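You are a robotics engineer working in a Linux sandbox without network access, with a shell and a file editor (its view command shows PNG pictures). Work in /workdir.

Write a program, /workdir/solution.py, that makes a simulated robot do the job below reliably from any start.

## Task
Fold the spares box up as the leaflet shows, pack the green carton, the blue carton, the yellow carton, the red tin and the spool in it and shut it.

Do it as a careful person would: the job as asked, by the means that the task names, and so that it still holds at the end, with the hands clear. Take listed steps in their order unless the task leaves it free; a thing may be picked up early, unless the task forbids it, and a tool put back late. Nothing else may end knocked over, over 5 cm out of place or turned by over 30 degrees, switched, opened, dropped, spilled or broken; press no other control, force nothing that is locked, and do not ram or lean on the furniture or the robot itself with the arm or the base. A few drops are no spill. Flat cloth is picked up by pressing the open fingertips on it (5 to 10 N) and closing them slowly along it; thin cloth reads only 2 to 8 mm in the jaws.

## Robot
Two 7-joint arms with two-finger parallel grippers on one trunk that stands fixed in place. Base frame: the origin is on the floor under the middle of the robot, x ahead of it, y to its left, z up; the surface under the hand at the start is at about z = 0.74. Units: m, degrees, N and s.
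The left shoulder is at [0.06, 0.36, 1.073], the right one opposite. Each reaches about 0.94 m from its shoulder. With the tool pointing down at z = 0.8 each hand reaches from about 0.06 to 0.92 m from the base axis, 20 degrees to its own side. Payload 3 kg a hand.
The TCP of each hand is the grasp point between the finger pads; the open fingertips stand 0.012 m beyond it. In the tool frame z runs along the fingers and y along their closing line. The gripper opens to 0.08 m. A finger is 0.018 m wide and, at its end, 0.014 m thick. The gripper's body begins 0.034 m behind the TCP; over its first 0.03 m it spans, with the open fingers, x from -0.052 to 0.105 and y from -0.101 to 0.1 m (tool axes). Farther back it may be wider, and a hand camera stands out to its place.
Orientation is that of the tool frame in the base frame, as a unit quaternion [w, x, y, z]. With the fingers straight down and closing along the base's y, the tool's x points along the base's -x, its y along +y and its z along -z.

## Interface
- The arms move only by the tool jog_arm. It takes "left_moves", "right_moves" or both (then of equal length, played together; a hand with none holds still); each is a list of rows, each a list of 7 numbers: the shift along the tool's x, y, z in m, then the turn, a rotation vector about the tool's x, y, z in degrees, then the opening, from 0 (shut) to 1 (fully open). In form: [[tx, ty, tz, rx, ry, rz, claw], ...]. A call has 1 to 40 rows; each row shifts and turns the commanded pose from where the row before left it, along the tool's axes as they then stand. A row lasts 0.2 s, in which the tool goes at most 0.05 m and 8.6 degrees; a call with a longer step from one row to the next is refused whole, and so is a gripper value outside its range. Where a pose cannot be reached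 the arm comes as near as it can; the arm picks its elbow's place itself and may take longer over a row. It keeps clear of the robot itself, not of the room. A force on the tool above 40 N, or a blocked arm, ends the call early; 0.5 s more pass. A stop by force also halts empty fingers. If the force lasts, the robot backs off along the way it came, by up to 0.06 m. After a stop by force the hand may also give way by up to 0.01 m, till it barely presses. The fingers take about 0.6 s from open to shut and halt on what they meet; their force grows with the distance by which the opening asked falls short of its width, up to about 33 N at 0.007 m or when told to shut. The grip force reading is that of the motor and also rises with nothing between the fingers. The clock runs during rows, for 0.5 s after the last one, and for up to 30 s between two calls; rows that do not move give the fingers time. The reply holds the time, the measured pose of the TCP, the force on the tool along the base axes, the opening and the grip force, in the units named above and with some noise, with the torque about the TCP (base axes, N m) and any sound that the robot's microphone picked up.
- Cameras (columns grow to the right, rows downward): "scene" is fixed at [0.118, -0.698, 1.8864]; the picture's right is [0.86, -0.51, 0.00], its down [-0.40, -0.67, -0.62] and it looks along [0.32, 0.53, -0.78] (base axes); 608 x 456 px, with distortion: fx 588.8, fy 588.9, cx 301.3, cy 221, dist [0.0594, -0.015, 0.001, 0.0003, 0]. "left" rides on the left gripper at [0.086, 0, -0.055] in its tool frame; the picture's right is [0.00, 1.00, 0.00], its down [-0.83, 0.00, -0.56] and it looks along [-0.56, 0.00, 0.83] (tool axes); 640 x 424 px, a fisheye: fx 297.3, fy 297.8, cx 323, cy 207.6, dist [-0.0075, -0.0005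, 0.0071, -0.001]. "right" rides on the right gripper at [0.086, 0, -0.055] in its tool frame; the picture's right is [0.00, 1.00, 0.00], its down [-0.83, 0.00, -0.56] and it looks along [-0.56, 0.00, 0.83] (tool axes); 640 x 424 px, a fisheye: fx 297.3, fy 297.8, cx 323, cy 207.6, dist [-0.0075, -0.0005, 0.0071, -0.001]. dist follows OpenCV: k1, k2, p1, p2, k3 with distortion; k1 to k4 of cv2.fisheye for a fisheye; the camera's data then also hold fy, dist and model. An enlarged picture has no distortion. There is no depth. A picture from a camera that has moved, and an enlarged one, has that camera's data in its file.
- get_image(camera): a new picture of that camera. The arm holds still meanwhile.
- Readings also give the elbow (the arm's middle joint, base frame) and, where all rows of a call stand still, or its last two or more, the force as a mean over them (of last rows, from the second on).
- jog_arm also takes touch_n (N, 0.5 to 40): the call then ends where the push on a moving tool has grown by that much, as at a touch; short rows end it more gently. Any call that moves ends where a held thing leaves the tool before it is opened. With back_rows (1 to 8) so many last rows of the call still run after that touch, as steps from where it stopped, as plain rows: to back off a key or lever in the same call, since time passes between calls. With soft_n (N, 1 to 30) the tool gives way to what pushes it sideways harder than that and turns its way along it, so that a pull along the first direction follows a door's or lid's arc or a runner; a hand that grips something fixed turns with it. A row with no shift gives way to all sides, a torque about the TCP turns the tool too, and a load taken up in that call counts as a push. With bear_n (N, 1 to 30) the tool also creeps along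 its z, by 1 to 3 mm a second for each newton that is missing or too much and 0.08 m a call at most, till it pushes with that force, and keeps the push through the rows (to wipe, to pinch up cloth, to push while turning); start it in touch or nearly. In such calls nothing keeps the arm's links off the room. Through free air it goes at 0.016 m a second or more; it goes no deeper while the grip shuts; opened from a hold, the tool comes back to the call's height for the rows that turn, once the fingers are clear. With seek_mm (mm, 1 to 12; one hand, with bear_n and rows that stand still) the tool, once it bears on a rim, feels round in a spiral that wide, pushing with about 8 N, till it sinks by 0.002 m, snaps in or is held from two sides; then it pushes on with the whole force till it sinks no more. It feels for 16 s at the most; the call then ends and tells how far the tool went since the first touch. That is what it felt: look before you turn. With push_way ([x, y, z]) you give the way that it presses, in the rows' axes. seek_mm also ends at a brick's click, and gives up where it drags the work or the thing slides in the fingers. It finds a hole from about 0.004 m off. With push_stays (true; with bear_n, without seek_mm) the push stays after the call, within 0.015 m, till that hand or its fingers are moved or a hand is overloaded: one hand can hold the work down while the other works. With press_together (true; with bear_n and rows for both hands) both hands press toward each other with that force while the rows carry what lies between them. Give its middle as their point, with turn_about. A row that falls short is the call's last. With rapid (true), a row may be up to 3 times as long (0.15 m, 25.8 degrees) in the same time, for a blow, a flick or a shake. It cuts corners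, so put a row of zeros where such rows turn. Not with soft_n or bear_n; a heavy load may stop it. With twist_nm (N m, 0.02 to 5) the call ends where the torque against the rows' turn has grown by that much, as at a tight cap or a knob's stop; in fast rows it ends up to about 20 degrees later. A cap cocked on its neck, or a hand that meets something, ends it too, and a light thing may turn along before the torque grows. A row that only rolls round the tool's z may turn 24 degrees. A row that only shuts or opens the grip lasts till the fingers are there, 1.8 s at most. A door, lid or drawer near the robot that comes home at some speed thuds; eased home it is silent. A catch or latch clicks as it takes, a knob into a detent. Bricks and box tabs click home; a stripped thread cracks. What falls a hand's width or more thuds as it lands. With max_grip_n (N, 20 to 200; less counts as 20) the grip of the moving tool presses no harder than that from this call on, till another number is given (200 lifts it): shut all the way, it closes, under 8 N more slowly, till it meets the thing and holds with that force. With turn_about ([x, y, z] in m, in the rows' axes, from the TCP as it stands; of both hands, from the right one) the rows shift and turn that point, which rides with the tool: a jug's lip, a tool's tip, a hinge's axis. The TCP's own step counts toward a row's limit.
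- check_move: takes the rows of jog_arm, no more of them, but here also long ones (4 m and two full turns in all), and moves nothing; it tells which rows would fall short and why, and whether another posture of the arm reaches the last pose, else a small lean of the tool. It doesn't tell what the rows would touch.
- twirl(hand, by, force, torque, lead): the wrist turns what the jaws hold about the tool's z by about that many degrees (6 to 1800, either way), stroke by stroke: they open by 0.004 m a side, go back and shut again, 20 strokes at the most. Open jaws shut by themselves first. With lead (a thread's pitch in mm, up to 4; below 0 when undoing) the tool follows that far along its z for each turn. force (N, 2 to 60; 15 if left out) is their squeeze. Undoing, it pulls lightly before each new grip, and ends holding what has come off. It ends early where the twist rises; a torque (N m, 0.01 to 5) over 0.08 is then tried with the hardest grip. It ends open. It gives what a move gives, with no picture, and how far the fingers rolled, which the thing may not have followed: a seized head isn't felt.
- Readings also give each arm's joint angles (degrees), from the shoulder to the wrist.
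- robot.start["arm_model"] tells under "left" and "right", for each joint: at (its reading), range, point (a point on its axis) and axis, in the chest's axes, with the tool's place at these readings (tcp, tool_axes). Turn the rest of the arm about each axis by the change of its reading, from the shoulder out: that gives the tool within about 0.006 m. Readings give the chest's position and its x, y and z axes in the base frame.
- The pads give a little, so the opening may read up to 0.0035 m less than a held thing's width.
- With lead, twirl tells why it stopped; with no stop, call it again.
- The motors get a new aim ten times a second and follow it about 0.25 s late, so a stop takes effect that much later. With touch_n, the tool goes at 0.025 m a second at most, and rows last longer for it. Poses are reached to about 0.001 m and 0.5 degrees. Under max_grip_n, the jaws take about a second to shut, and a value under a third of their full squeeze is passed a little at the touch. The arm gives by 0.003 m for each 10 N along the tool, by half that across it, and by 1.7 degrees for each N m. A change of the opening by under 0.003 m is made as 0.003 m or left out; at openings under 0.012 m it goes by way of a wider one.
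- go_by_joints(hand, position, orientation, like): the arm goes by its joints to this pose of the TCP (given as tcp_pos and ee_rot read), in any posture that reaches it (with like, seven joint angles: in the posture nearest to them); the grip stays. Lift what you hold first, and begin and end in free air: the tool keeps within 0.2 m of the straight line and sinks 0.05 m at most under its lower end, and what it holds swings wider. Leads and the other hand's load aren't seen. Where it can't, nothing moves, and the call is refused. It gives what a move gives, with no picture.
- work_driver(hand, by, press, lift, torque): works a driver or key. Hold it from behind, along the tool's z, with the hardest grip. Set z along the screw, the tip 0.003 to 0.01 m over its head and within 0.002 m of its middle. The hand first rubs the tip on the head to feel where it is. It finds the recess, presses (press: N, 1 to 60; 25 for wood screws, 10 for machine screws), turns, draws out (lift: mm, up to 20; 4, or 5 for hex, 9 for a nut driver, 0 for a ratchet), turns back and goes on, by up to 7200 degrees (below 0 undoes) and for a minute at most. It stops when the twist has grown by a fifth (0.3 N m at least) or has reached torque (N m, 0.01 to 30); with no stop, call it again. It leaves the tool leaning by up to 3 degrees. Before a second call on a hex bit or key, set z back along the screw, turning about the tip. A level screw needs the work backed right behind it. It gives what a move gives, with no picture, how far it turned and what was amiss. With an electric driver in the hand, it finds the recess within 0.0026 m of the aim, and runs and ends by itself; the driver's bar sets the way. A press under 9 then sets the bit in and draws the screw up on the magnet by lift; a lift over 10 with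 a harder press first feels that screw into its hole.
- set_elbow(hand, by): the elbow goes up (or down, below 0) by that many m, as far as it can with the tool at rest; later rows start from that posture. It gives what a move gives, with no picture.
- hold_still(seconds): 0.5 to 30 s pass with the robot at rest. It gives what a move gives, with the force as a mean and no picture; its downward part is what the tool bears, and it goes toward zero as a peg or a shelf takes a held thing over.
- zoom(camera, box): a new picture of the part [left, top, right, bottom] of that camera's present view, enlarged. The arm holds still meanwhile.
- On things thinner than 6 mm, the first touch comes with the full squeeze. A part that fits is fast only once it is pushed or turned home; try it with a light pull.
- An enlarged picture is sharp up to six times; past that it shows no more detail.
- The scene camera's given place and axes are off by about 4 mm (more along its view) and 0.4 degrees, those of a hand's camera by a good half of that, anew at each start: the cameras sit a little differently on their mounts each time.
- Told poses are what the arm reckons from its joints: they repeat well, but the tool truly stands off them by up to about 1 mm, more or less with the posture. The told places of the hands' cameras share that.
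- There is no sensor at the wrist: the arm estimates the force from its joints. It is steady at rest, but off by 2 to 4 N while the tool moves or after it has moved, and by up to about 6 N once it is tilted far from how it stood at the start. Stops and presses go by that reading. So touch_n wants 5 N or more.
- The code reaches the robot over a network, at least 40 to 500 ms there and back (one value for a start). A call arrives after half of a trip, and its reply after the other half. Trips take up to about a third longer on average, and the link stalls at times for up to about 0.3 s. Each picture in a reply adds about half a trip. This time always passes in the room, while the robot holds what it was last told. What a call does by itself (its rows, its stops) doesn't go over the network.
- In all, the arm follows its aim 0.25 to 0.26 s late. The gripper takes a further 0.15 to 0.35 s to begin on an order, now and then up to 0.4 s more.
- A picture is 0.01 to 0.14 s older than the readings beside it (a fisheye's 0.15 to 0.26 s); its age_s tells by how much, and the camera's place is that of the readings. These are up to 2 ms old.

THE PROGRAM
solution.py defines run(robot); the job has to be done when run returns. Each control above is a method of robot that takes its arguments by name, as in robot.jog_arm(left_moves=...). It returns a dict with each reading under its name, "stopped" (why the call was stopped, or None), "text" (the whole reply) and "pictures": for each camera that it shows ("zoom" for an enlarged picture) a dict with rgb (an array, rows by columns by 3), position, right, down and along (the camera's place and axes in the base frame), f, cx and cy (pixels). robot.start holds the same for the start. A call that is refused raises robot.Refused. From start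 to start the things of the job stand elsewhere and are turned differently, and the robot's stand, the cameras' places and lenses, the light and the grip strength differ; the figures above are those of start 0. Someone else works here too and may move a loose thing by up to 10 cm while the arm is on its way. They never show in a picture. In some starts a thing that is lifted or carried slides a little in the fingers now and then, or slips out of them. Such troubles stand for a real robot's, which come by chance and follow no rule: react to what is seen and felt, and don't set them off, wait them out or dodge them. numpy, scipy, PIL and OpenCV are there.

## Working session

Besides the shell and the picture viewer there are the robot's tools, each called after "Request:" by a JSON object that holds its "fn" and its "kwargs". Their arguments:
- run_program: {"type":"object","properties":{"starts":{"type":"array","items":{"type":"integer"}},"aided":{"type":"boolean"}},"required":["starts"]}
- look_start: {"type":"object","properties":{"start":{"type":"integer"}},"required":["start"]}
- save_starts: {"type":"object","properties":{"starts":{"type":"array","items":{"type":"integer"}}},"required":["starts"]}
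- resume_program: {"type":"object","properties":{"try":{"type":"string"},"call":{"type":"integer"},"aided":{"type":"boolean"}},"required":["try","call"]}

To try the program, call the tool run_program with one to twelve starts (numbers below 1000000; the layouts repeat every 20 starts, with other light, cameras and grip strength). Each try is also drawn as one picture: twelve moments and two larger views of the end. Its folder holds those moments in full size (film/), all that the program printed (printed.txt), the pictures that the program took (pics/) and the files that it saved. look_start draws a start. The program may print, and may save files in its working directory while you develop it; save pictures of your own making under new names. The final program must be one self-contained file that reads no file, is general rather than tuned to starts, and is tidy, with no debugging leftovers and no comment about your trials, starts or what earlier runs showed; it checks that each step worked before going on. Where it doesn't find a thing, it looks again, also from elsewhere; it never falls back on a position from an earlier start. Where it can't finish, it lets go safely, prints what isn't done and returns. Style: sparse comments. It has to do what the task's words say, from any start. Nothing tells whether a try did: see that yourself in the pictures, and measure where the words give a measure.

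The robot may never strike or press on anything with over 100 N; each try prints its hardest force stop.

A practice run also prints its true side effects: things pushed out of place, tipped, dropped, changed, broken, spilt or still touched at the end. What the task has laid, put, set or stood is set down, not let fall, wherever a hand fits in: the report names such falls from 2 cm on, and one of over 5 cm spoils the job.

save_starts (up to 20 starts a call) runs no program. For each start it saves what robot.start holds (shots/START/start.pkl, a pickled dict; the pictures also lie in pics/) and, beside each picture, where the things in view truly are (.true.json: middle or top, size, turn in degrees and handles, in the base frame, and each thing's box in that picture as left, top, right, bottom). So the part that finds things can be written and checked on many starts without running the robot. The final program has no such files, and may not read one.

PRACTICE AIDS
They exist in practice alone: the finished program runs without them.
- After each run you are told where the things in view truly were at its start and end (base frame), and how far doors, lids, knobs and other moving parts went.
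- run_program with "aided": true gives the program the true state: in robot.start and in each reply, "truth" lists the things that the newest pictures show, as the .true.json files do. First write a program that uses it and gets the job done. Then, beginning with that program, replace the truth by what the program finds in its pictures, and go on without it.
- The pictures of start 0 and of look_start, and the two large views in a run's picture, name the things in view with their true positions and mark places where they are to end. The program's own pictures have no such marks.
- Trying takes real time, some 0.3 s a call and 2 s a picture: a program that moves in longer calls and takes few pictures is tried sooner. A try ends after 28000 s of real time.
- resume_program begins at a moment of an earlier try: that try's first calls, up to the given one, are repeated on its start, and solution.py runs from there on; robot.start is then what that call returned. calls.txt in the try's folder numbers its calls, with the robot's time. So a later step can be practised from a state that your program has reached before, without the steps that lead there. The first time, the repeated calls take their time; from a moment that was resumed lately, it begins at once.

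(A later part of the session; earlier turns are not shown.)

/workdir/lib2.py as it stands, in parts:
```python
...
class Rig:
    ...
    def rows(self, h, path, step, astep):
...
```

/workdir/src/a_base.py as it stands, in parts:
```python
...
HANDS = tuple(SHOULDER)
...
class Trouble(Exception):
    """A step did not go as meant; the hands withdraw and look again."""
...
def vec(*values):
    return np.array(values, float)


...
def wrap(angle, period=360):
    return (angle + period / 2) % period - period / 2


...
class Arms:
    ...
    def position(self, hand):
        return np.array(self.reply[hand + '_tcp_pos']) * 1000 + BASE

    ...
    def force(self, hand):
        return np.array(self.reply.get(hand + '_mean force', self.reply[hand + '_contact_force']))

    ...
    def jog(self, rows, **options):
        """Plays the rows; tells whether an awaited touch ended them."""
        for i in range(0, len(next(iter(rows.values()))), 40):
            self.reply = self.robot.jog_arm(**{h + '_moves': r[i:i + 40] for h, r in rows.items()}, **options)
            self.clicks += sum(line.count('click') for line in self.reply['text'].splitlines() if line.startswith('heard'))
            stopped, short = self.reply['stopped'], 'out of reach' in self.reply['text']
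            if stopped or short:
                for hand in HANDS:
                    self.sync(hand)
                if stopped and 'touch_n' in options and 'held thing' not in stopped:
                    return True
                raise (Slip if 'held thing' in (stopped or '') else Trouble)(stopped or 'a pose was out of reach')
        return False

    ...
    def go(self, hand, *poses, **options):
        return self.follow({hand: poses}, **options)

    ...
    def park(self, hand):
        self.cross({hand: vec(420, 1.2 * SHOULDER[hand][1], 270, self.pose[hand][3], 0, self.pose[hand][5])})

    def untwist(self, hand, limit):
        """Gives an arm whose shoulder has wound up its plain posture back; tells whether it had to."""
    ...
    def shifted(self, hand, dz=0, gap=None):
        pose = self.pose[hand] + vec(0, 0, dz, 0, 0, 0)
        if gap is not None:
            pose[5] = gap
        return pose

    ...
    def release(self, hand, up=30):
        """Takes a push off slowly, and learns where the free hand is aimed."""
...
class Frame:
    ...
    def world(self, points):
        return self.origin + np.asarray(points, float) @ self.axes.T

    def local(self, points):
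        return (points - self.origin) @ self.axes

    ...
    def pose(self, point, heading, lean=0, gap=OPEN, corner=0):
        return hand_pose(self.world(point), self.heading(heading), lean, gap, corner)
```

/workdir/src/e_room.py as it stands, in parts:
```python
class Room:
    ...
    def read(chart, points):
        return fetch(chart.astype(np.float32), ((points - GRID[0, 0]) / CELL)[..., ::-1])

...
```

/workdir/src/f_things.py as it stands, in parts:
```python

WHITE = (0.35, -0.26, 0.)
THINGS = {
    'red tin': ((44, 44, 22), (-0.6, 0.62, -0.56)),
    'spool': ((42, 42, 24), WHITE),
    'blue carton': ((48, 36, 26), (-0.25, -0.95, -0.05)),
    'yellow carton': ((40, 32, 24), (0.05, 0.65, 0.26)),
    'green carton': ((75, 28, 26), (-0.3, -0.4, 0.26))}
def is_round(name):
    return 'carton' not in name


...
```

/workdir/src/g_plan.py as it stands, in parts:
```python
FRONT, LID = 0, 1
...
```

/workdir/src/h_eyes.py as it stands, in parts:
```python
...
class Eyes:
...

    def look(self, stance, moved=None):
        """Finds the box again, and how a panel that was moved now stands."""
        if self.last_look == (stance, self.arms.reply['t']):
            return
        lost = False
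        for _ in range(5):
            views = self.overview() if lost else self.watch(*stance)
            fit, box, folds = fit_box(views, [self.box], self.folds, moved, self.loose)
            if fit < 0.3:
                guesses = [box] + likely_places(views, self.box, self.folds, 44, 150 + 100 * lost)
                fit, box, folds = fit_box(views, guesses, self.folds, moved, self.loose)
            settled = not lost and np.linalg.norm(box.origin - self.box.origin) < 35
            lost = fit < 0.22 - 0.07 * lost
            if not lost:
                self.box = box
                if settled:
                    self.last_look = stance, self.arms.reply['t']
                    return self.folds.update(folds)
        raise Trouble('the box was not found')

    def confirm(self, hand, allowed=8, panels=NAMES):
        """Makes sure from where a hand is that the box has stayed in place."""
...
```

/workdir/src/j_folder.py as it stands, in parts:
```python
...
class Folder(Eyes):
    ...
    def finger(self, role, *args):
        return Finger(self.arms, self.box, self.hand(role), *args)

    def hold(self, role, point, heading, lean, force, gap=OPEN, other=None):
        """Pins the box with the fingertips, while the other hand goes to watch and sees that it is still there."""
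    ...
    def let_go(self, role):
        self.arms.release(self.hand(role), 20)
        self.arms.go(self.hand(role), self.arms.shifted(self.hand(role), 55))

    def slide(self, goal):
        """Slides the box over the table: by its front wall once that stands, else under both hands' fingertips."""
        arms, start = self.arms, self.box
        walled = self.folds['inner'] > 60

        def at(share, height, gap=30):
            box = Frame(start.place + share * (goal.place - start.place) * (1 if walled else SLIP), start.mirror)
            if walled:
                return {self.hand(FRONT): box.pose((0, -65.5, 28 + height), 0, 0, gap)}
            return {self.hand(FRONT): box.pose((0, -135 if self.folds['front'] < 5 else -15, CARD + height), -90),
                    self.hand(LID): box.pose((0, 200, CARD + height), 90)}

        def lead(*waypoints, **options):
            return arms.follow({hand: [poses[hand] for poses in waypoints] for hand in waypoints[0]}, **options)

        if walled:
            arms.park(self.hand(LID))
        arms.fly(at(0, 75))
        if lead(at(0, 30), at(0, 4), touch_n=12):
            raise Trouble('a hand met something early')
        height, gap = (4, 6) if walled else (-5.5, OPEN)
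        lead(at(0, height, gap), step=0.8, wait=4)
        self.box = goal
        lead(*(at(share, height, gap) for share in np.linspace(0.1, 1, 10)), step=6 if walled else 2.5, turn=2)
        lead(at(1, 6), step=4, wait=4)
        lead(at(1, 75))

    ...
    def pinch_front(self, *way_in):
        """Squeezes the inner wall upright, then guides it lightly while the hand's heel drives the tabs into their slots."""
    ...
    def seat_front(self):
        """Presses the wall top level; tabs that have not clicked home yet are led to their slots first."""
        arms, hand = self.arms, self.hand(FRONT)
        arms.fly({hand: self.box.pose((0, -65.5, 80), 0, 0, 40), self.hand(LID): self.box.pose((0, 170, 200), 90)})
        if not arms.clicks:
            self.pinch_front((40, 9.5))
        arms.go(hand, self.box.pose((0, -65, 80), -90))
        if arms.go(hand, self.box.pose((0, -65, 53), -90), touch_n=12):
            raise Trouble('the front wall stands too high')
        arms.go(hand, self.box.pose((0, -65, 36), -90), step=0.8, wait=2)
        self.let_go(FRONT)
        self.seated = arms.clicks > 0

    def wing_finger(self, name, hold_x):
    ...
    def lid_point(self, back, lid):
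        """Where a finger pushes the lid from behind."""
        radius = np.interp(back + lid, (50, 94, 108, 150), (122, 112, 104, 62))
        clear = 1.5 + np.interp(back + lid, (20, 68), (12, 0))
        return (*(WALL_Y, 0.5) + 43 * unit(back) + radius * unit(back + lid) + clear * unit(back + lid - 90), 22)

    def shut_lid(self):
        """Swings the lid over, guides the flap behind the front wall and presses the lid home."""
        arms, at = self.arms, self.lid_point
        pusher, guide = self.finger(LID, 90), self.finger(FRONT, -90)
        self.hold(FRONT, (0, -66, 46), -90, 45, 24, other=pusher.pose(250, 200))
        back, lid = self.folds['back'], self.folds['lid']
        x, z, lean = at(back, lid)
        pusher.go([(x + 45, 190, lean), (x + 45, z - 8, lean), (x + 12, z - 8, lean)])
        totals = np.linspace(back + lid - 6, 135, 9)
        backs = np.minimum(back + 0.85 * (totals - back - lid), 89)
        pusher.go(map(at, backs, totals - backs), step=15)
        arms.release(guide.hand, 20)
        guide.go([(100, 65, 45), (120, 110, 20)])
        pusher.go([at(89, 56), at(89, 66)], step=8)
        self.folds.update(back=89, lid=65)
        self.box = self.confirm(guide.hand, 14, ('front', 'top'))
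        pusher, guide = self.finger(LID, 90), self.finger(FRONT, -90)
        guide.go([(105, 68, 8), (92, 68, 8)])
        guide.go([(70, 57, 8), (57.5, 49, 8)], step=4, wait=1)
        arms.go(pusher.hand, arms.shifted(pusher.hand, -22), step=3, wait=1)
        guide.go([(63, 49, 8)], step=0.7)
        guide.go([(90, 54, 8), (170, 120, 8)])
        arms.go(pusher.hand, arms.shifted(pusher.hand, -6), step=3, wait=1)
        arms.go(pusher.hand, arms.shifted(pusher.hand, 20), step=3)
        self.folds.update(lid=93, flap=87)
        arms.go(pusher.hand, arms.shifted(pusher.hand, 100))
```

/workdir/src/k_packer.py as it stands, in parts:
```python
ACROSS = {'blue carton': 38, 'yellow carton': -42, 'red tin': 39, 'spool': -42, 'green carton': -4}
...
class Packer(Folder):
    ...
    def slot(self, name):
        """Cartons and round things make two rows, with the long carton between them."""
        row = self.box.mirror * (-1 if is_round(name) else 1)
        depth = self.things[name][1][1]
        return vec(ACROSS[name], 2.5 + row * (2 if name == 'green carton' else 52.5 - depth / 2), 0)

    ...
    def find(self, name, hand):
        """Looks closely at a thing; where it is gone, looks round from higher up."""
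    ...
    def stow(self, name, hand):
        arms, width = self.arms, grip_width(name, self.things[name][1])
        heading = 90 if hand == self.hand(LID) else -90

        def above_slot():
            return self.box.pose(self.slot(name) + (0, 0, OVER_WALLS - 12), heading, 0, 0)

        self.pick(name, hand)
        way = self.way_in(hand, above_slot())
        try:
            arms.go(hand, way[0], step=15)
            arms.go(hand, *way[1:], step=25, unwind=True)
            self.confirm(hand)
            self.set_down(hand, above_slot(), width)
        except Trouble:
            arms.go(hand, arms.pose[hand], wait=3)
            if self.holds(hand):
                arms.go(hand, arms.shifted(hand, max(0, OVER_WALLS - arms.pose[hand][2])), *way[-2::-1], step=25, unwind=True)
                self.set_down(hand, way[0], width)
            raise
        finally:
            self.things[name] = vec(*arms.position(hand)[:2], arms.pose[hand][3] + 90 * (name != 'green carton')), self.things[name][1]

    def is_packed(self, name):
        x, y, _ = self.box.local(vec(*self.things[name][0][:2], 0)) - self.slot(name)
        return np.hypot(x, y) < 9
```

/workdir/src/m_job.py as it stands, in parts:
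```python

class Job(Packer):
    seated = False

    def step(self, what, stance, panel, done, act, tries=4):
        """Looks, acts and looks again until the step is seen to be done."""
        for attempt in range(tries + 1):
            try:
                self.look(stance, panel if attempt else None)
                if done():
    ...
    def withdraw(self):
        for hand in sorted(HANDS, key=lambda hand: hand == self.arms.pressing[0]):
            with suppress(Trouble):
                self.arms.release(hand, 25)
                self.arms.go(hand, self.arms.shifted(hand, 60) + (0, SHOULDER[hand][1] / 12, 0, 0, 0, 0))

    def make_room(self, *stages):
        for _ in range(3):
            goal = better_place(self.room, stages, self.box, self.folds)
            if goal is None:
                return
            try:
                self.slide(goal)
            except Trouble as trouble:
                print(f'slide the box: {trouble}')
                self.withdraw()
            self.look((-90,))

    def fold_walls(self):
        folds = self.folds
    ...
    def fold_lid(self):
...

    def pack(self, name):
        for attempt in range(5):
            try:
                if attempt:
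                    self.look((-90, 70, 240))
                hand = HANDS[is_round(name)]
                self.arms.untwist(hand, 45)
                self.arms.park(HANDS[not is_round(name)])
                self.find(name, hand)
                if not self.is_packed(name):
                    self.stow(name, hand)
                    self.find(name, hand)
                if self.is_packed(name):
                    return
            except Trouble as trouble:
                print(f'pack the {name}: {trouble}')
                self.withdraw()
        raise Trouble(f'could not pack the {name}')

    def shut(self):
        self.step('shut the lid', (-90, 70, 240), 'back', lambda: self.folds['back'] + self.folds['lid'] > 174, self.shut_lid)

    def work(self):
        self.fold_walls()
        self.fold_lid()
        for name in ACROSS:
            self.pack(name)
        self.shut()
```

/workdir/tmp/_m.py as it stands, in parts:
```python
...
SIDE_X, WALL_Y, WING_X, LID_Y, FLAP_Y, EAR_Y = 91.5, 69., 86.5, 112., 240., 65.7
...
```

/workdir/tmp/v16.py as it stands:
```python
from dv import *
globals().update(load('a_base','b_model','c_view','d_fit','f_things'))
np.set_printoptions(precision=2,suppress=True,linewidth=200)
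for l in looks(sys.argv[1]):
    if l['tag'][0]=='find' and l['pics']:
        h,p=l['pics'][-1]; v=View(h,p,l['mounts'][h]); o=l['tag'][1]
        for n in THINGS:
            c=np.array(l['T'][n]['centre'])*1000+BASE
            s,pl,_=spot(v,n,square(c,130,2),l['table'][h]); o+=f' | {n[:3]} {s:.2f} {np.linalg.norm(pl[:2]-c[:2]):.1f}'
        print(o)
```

View /workdir/runs/078_start46/film.png

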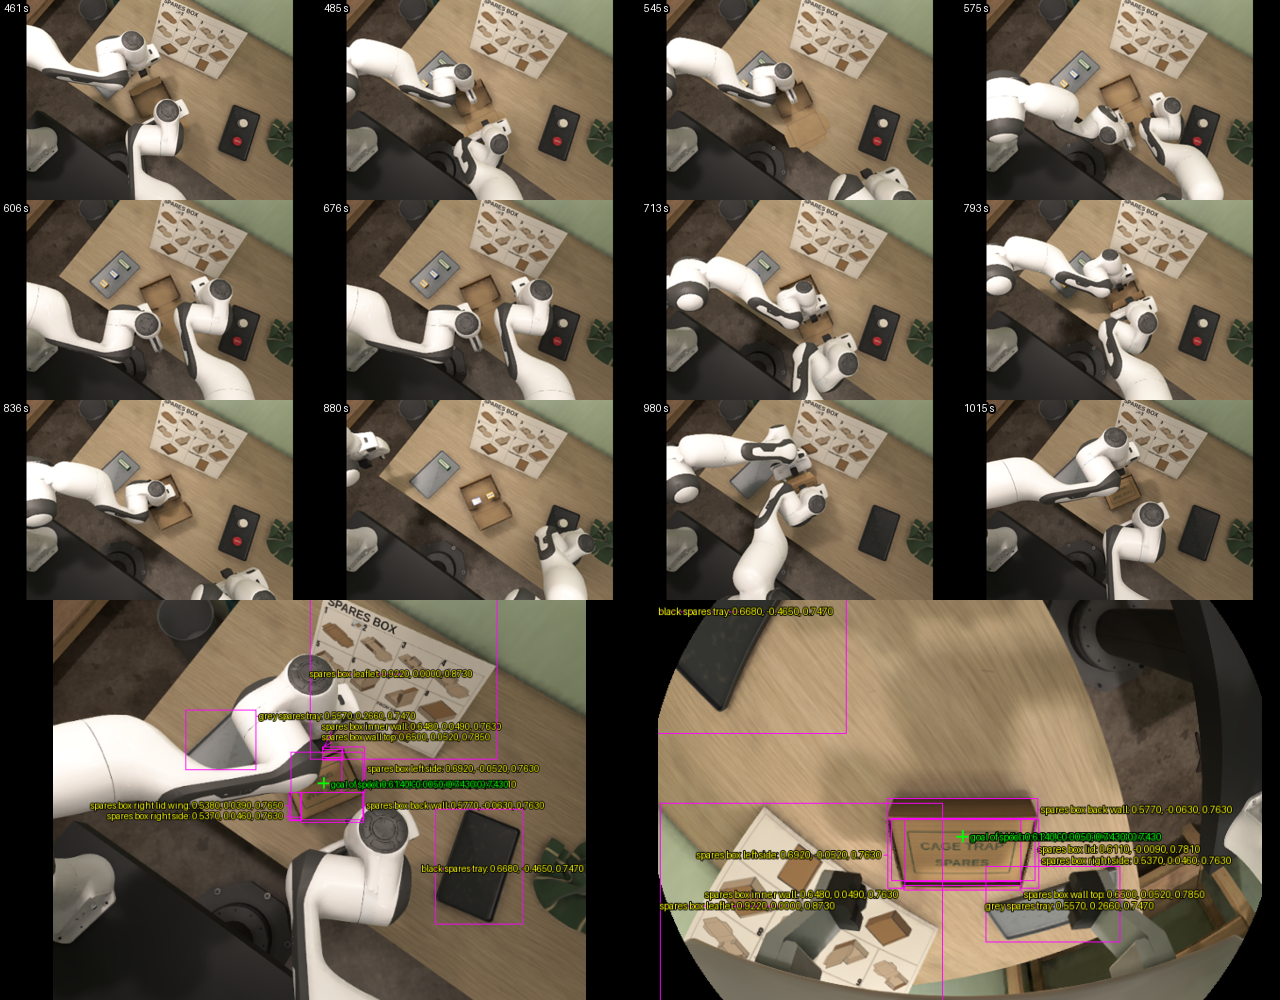

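```bash
cd /workdir && python3 - <<'E'
p='src/j_folder.py'; s=open(p).read()
a=s.index("    def shut_lid(self):")
s=s[:a]+'''    def shut_lid(self):
        """Swings the lid over and tucks it in; the pushing finger leaves the way it came, in case the lid follows."""
        arms, pusher = self.arms, self.finger(LID, 90)
        self.hold(FRONT, (0, -66, 46), -90, 45, 24, other=pusher.pose(250, 200))
        back, lid = self.folds['back'], self.folds['lid']
        totals = np.linspace(back + lid - 6, 135, 9)
        backs = np.minimum(back + 0.85 * (totals - back - lid), 89)
        arc = list(map(self.lid_point, backs, totals - backs))
        x, z, lean = arc[0]
        pusher.go([(x + 45, 190, lean), (x + 45, z, lean)])
        try:
            pusher.go(arc, step=15)
            self.tuck_flap()
        finally:
            _, y, z = self.box.local(arms.position(pusher.hand))
            pusher.go([point for point in arc[::-1] if point[0] > y or point[1] > z] + [(x + 45, 170, lean)], step=12)

    def tuck_flap(self):
        """Leads the flap behind the front wall and presses the lid home."""
        arms, pusher, guide = self.arms, self.finger(LID, 90), self.finger(FRONT, -90)
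        arms.release(guide.hand, 20)
        guide.go([(100, 65, 45), (120, 110, 20)])
        pusher.go([self.lid_point(89, 56), self.lid_point(89, 66)], step=8)
        self.folds.update(back=89, lid=65)
        self.move_box(self.confirm(guide.hand, 14, ('front', 'top')))
        guide = self.finger(FRONT, -90)
        guide.go([(105, 68, 8), (92, 68, 8)])
        guide.go([(70, 57, 8), (57.5, 49, 8)], step=4, wait=1)
        arms.go(pusher.hand, arms.shifted(pusher.hand, -22), step=3, wait=1)
        guide.go([(63, 49, 8)], step=0.7)
        guide.go([(90, 54, 8), (170, 120, 8)])
        arms.go(pusher.hand, arms.shifted(pusher.hand, -3), step=3, wait=1)
        arms.go(pusher.hand, arms.shifted(pusher.hand, 20), step=3)
        self.folds.update(back=88, lid=93, flap=87)
'''
s=s.replace('''        if not arms.clicks:
            self.pinch_front((40, 9.5))
''','''        self.confirm(self.hand(LID), 4)
        if not arms.clicks:
            self.pinch_front((40, 9.5))
''')
s=s.replace('''        self.let_go(FRONT)
        self.seated = arms.clicks > 0
''','''        self.seated = arms.clicks > 0 and arms.force(hand)[2] > 12
        self.let_go(FRONT)
''')
s=s.replace("        self.box = goal\n","        self.move_box(goal)\n")
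open(p,'w').write(s)

p='src/h_eyes.py'; s=open(p).read()
s=s.replace('''    def look(self, stance''','''    def is_inside(self, name, margin=0):
        return np.all(abs(self.box.local(vec(*self.things[name][0][:2], 0))[:2]) < vec(SIDE_X, WALL_Y) + margin)

    def move_box(self, box):
        """Takes a new place for the box, and so for what is in it."""
        for name in filter(self.is_inside, THINGS):
            place = self.things[name][0]
            place[:] = *box.world(self.box.local(vec(*place[:2], 0)))[:2], place[2] + box.place[2] - self.box.place[2]
        self.box = box

    def look(self, stance''')
s=s.replace('''                self.box = box
                if settled:''','''                self.move_box(box)
                if settled:''')
open(p,'w').write(s)

p='src/f_things.py'; s=open(p).read()
s=s.replace("WHITE = (0.35, -0.26, 0.)","WHITE = (0., -0.26, 0.)")
open(p,'w').write(s)

p='src/k_packer.py'; s=open(p).read()
s=s.replace("            self.confirm(hand)\n","            self.move_box(self.confirm(hand))\n")
a=s.index("    def is_packed(self")
s=s[:a]+'''    def is_packed(self, name):
        """Until the long carton is in, the others have to leave its lane free."""
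        place = self.things[name][0]
        x, y, _ = self.box.local(vec(*place[:2], 0)) - self.slot(name)
        if self.is_inside('green carton'):
            return np.hypot(x, y) < 14
        return abs(x) < 4 and abs(y) < 6 and (is_round(name) or abs(wrap(place[2] - self.box.place[2], 180)) < 8)
'''
open(p,'w').write(s)

p='src/a_base.py'; s=open(p).read()
s=s.replace('''            self.reply = self.robot.jog_arm(**{h + '_moves': r[i:i + 40] for h, r in rows.items()}, **options)
            self.clicks += sum(line.count('click') for line in self.reply['text'].splitlines() if line.startswith('heard'))
            stopped, short = self.reply['stopped'], 'out of reach' in self.reply['text']
''','''            try:
                self.reply = self.robot.jog_arm(**{h + '_moves': r[i:i + 40] for h, r in rows.items()}, **options)
                stopped, text = self.reply['stopped'], self.reply['text']
            except self.robot.Refused as refusal:
                stopped, text, options = str(refusal), '', {}
            self.clicks += sum(line.count('click') for line in text.splitlines() if line.startswith('heard'))
''').replace("if stopped or short:","if stopped or 'out of reach' in text:")
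open(p,'w').write(s)

p='src/m_job.py'; s=open(p).read()
a=s.index("    def pack(self, name):")
s=s[:a]+'''    def pack(self, name):
        hand, other = HANDS[::-1 if is_round(name) else 1]
        for attempt in range(7):
            try:
                if attempt:
                    self.look(LID_UP)
                self.arms.untwist(hand, 45)
                self.arms.park(other)
                self.find(name, hand)
                if self.is_packed(name):
                    return
                if attempt < 6 and (attempt or not self.is_inside(name, 60)):
                    self.stow(name, hand)
            except Trouble as trouble:
                print(f'pack the {name}: {trouble}')
                self.withdraw()
        raise Trouble(f'could not pack the {name}')

    def fill(self):
        for name in 2 * list(ACROSS):  # the second round sees that each is still in its place
            self.pack(name)

    def shut(self):
        def attempt():
            self.make_room('lid')
            self.shut_lid()

        self.step('shut the lid', LID_UP, 'back', lambda: self.folds['back'] + self.folds['lid'] > 174, attempt)

    def work(self):
        self.fold_walls()
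        self.fold_lid()
        self.fill()
        self.shut()
'''
s=s.replace("class Job(Packer):","LID_UP = (-90, 70, 240)\n\n\nclass Job(Packer):")
s=s.replace("            self.look((-90,))\n\n    def fold_walls","            self.look(LID_UP if self.folds['back'] > 10 else (-90,))\n\n    def fold_walls")
open(p,'w').write(s)
E
cd tmp; python3 v6.py | cut -c1-60; python3 v16.py 078 | cut -c1-50; cd ..; ./build.sh dev
```

```text
24 | 0.78(0.00) 1.4  | 0.65(0.00) 0.5  | 1.34(0.61) 1.1 0 | 
21 | 0.76(0.00) 1.7  | 0.67(0.44) 1.2  | 1.33(0.00) 1.2 0 | 
22 | 0.84(0.00) 0.8  | 0.70(0.00) 1.0  | 1.25(0.48) 1.2 1 | 
26 | 0.70(0.25) 1.3  | 0.73(0.42) 1.1  | 1.11(0.00) 2.3 0 | 
29 | 0.64(0.00) 1.1  | 0.67(0.21) 0.9  | 1.14(0.16) 1.1 -0 |
30 | 0.73(0.00) 2.2  | 0.74(0.48) 1.6  | 1.42(0.00) 2.7 -0 |
33 | 0.80(0.00) 2.0  | 0.73(0.00) 1.3  | 1.14(0.19) 1.4 0 | 
34 | 0.70(0.00) 0.4  | 0.74(0.45) 0.6  | 1.14(0.20) 1.6 0 | 
36 | 0.84(0.00) 1.9  | 0.67(0.00) 1.2  | 1.23(0.08) 0.7 -0 |
37 | 0.75(0.00) 1.1  | 0.70(0.33) 1.1  | 1.37(0.24) 2.5 -0 |
39 | 0.87(0.09) 1.9  | 0.76(0.49) 1.8  | 1.28(0.00) 0.7 0 | 
blue carton | red 0.00 183.8 | spo 0.00 183.8 | bl
blue carton | red -0.00 183.8 | spo 0.04 148.9 | b
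yellow carton | red -0.00 183.8 | spo 0.00 183.8 |
yellow carton | red 0.00 172.7 | spo 0.08 105.1 | 
red tin | red 0.53 0.4 | spo 0.71 0.6 | blu 0.00 1
red tin | red 0.43 0.9 | spo -0.00 183.8 | blu 0.9
spool | red -0.00 183.8 | spo 0.44 0.6 | blu 0.00 
spool | red 0.02 21.4 | spo 1.06 0.0 | blu 0.04 81
green carton | red 0.34 5.0 | spo 0.38 188.6 | blu
green carton | red 0.83 1.4 | spo 0.98 0.6 | blu 1
```

```bash
cd /workdir; ls; wc -l src/*.py; cat build.sh
```

```text
build.sh
kin.py
lib0.py
lib1.py
lib2.py
old
pics
runs
shots
solution.py
src
start0
tmp
  224 src/a_base.py
  108 src/b_model.py
   49 src/c_view.py
  228 src/d_fit.py
   40 src/e_room.py
   71 src/f_things.py
   81 src/g_plan.py
  101 src/h_eyes.py
  339 src/j_folder.py
  130 src/k_packer.py
  104 src/m_job.py
   20 src/t_survey.py
   20 src/t_zone.py
  118 src/z_dev.py
 1633 total
#!/bin/bash
# ./build.sh dev 'RESUME' 'main body'   |   ./build.sh
cd /workdir
if [ "$1" = dev ]; then
  cat src/[a-m]_*.py src/z_dev.py > solution.py
  printf '\nRESUME = %s\nTRIES = %s\ndef main(job):\n    %s\n' "${2:-None}" "${TRIES:-2}" "${3:-job.work()}" >> solution.py
else cat src/[a-n]_*.py > solution.py; fi
python3 -c "import solution"
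```

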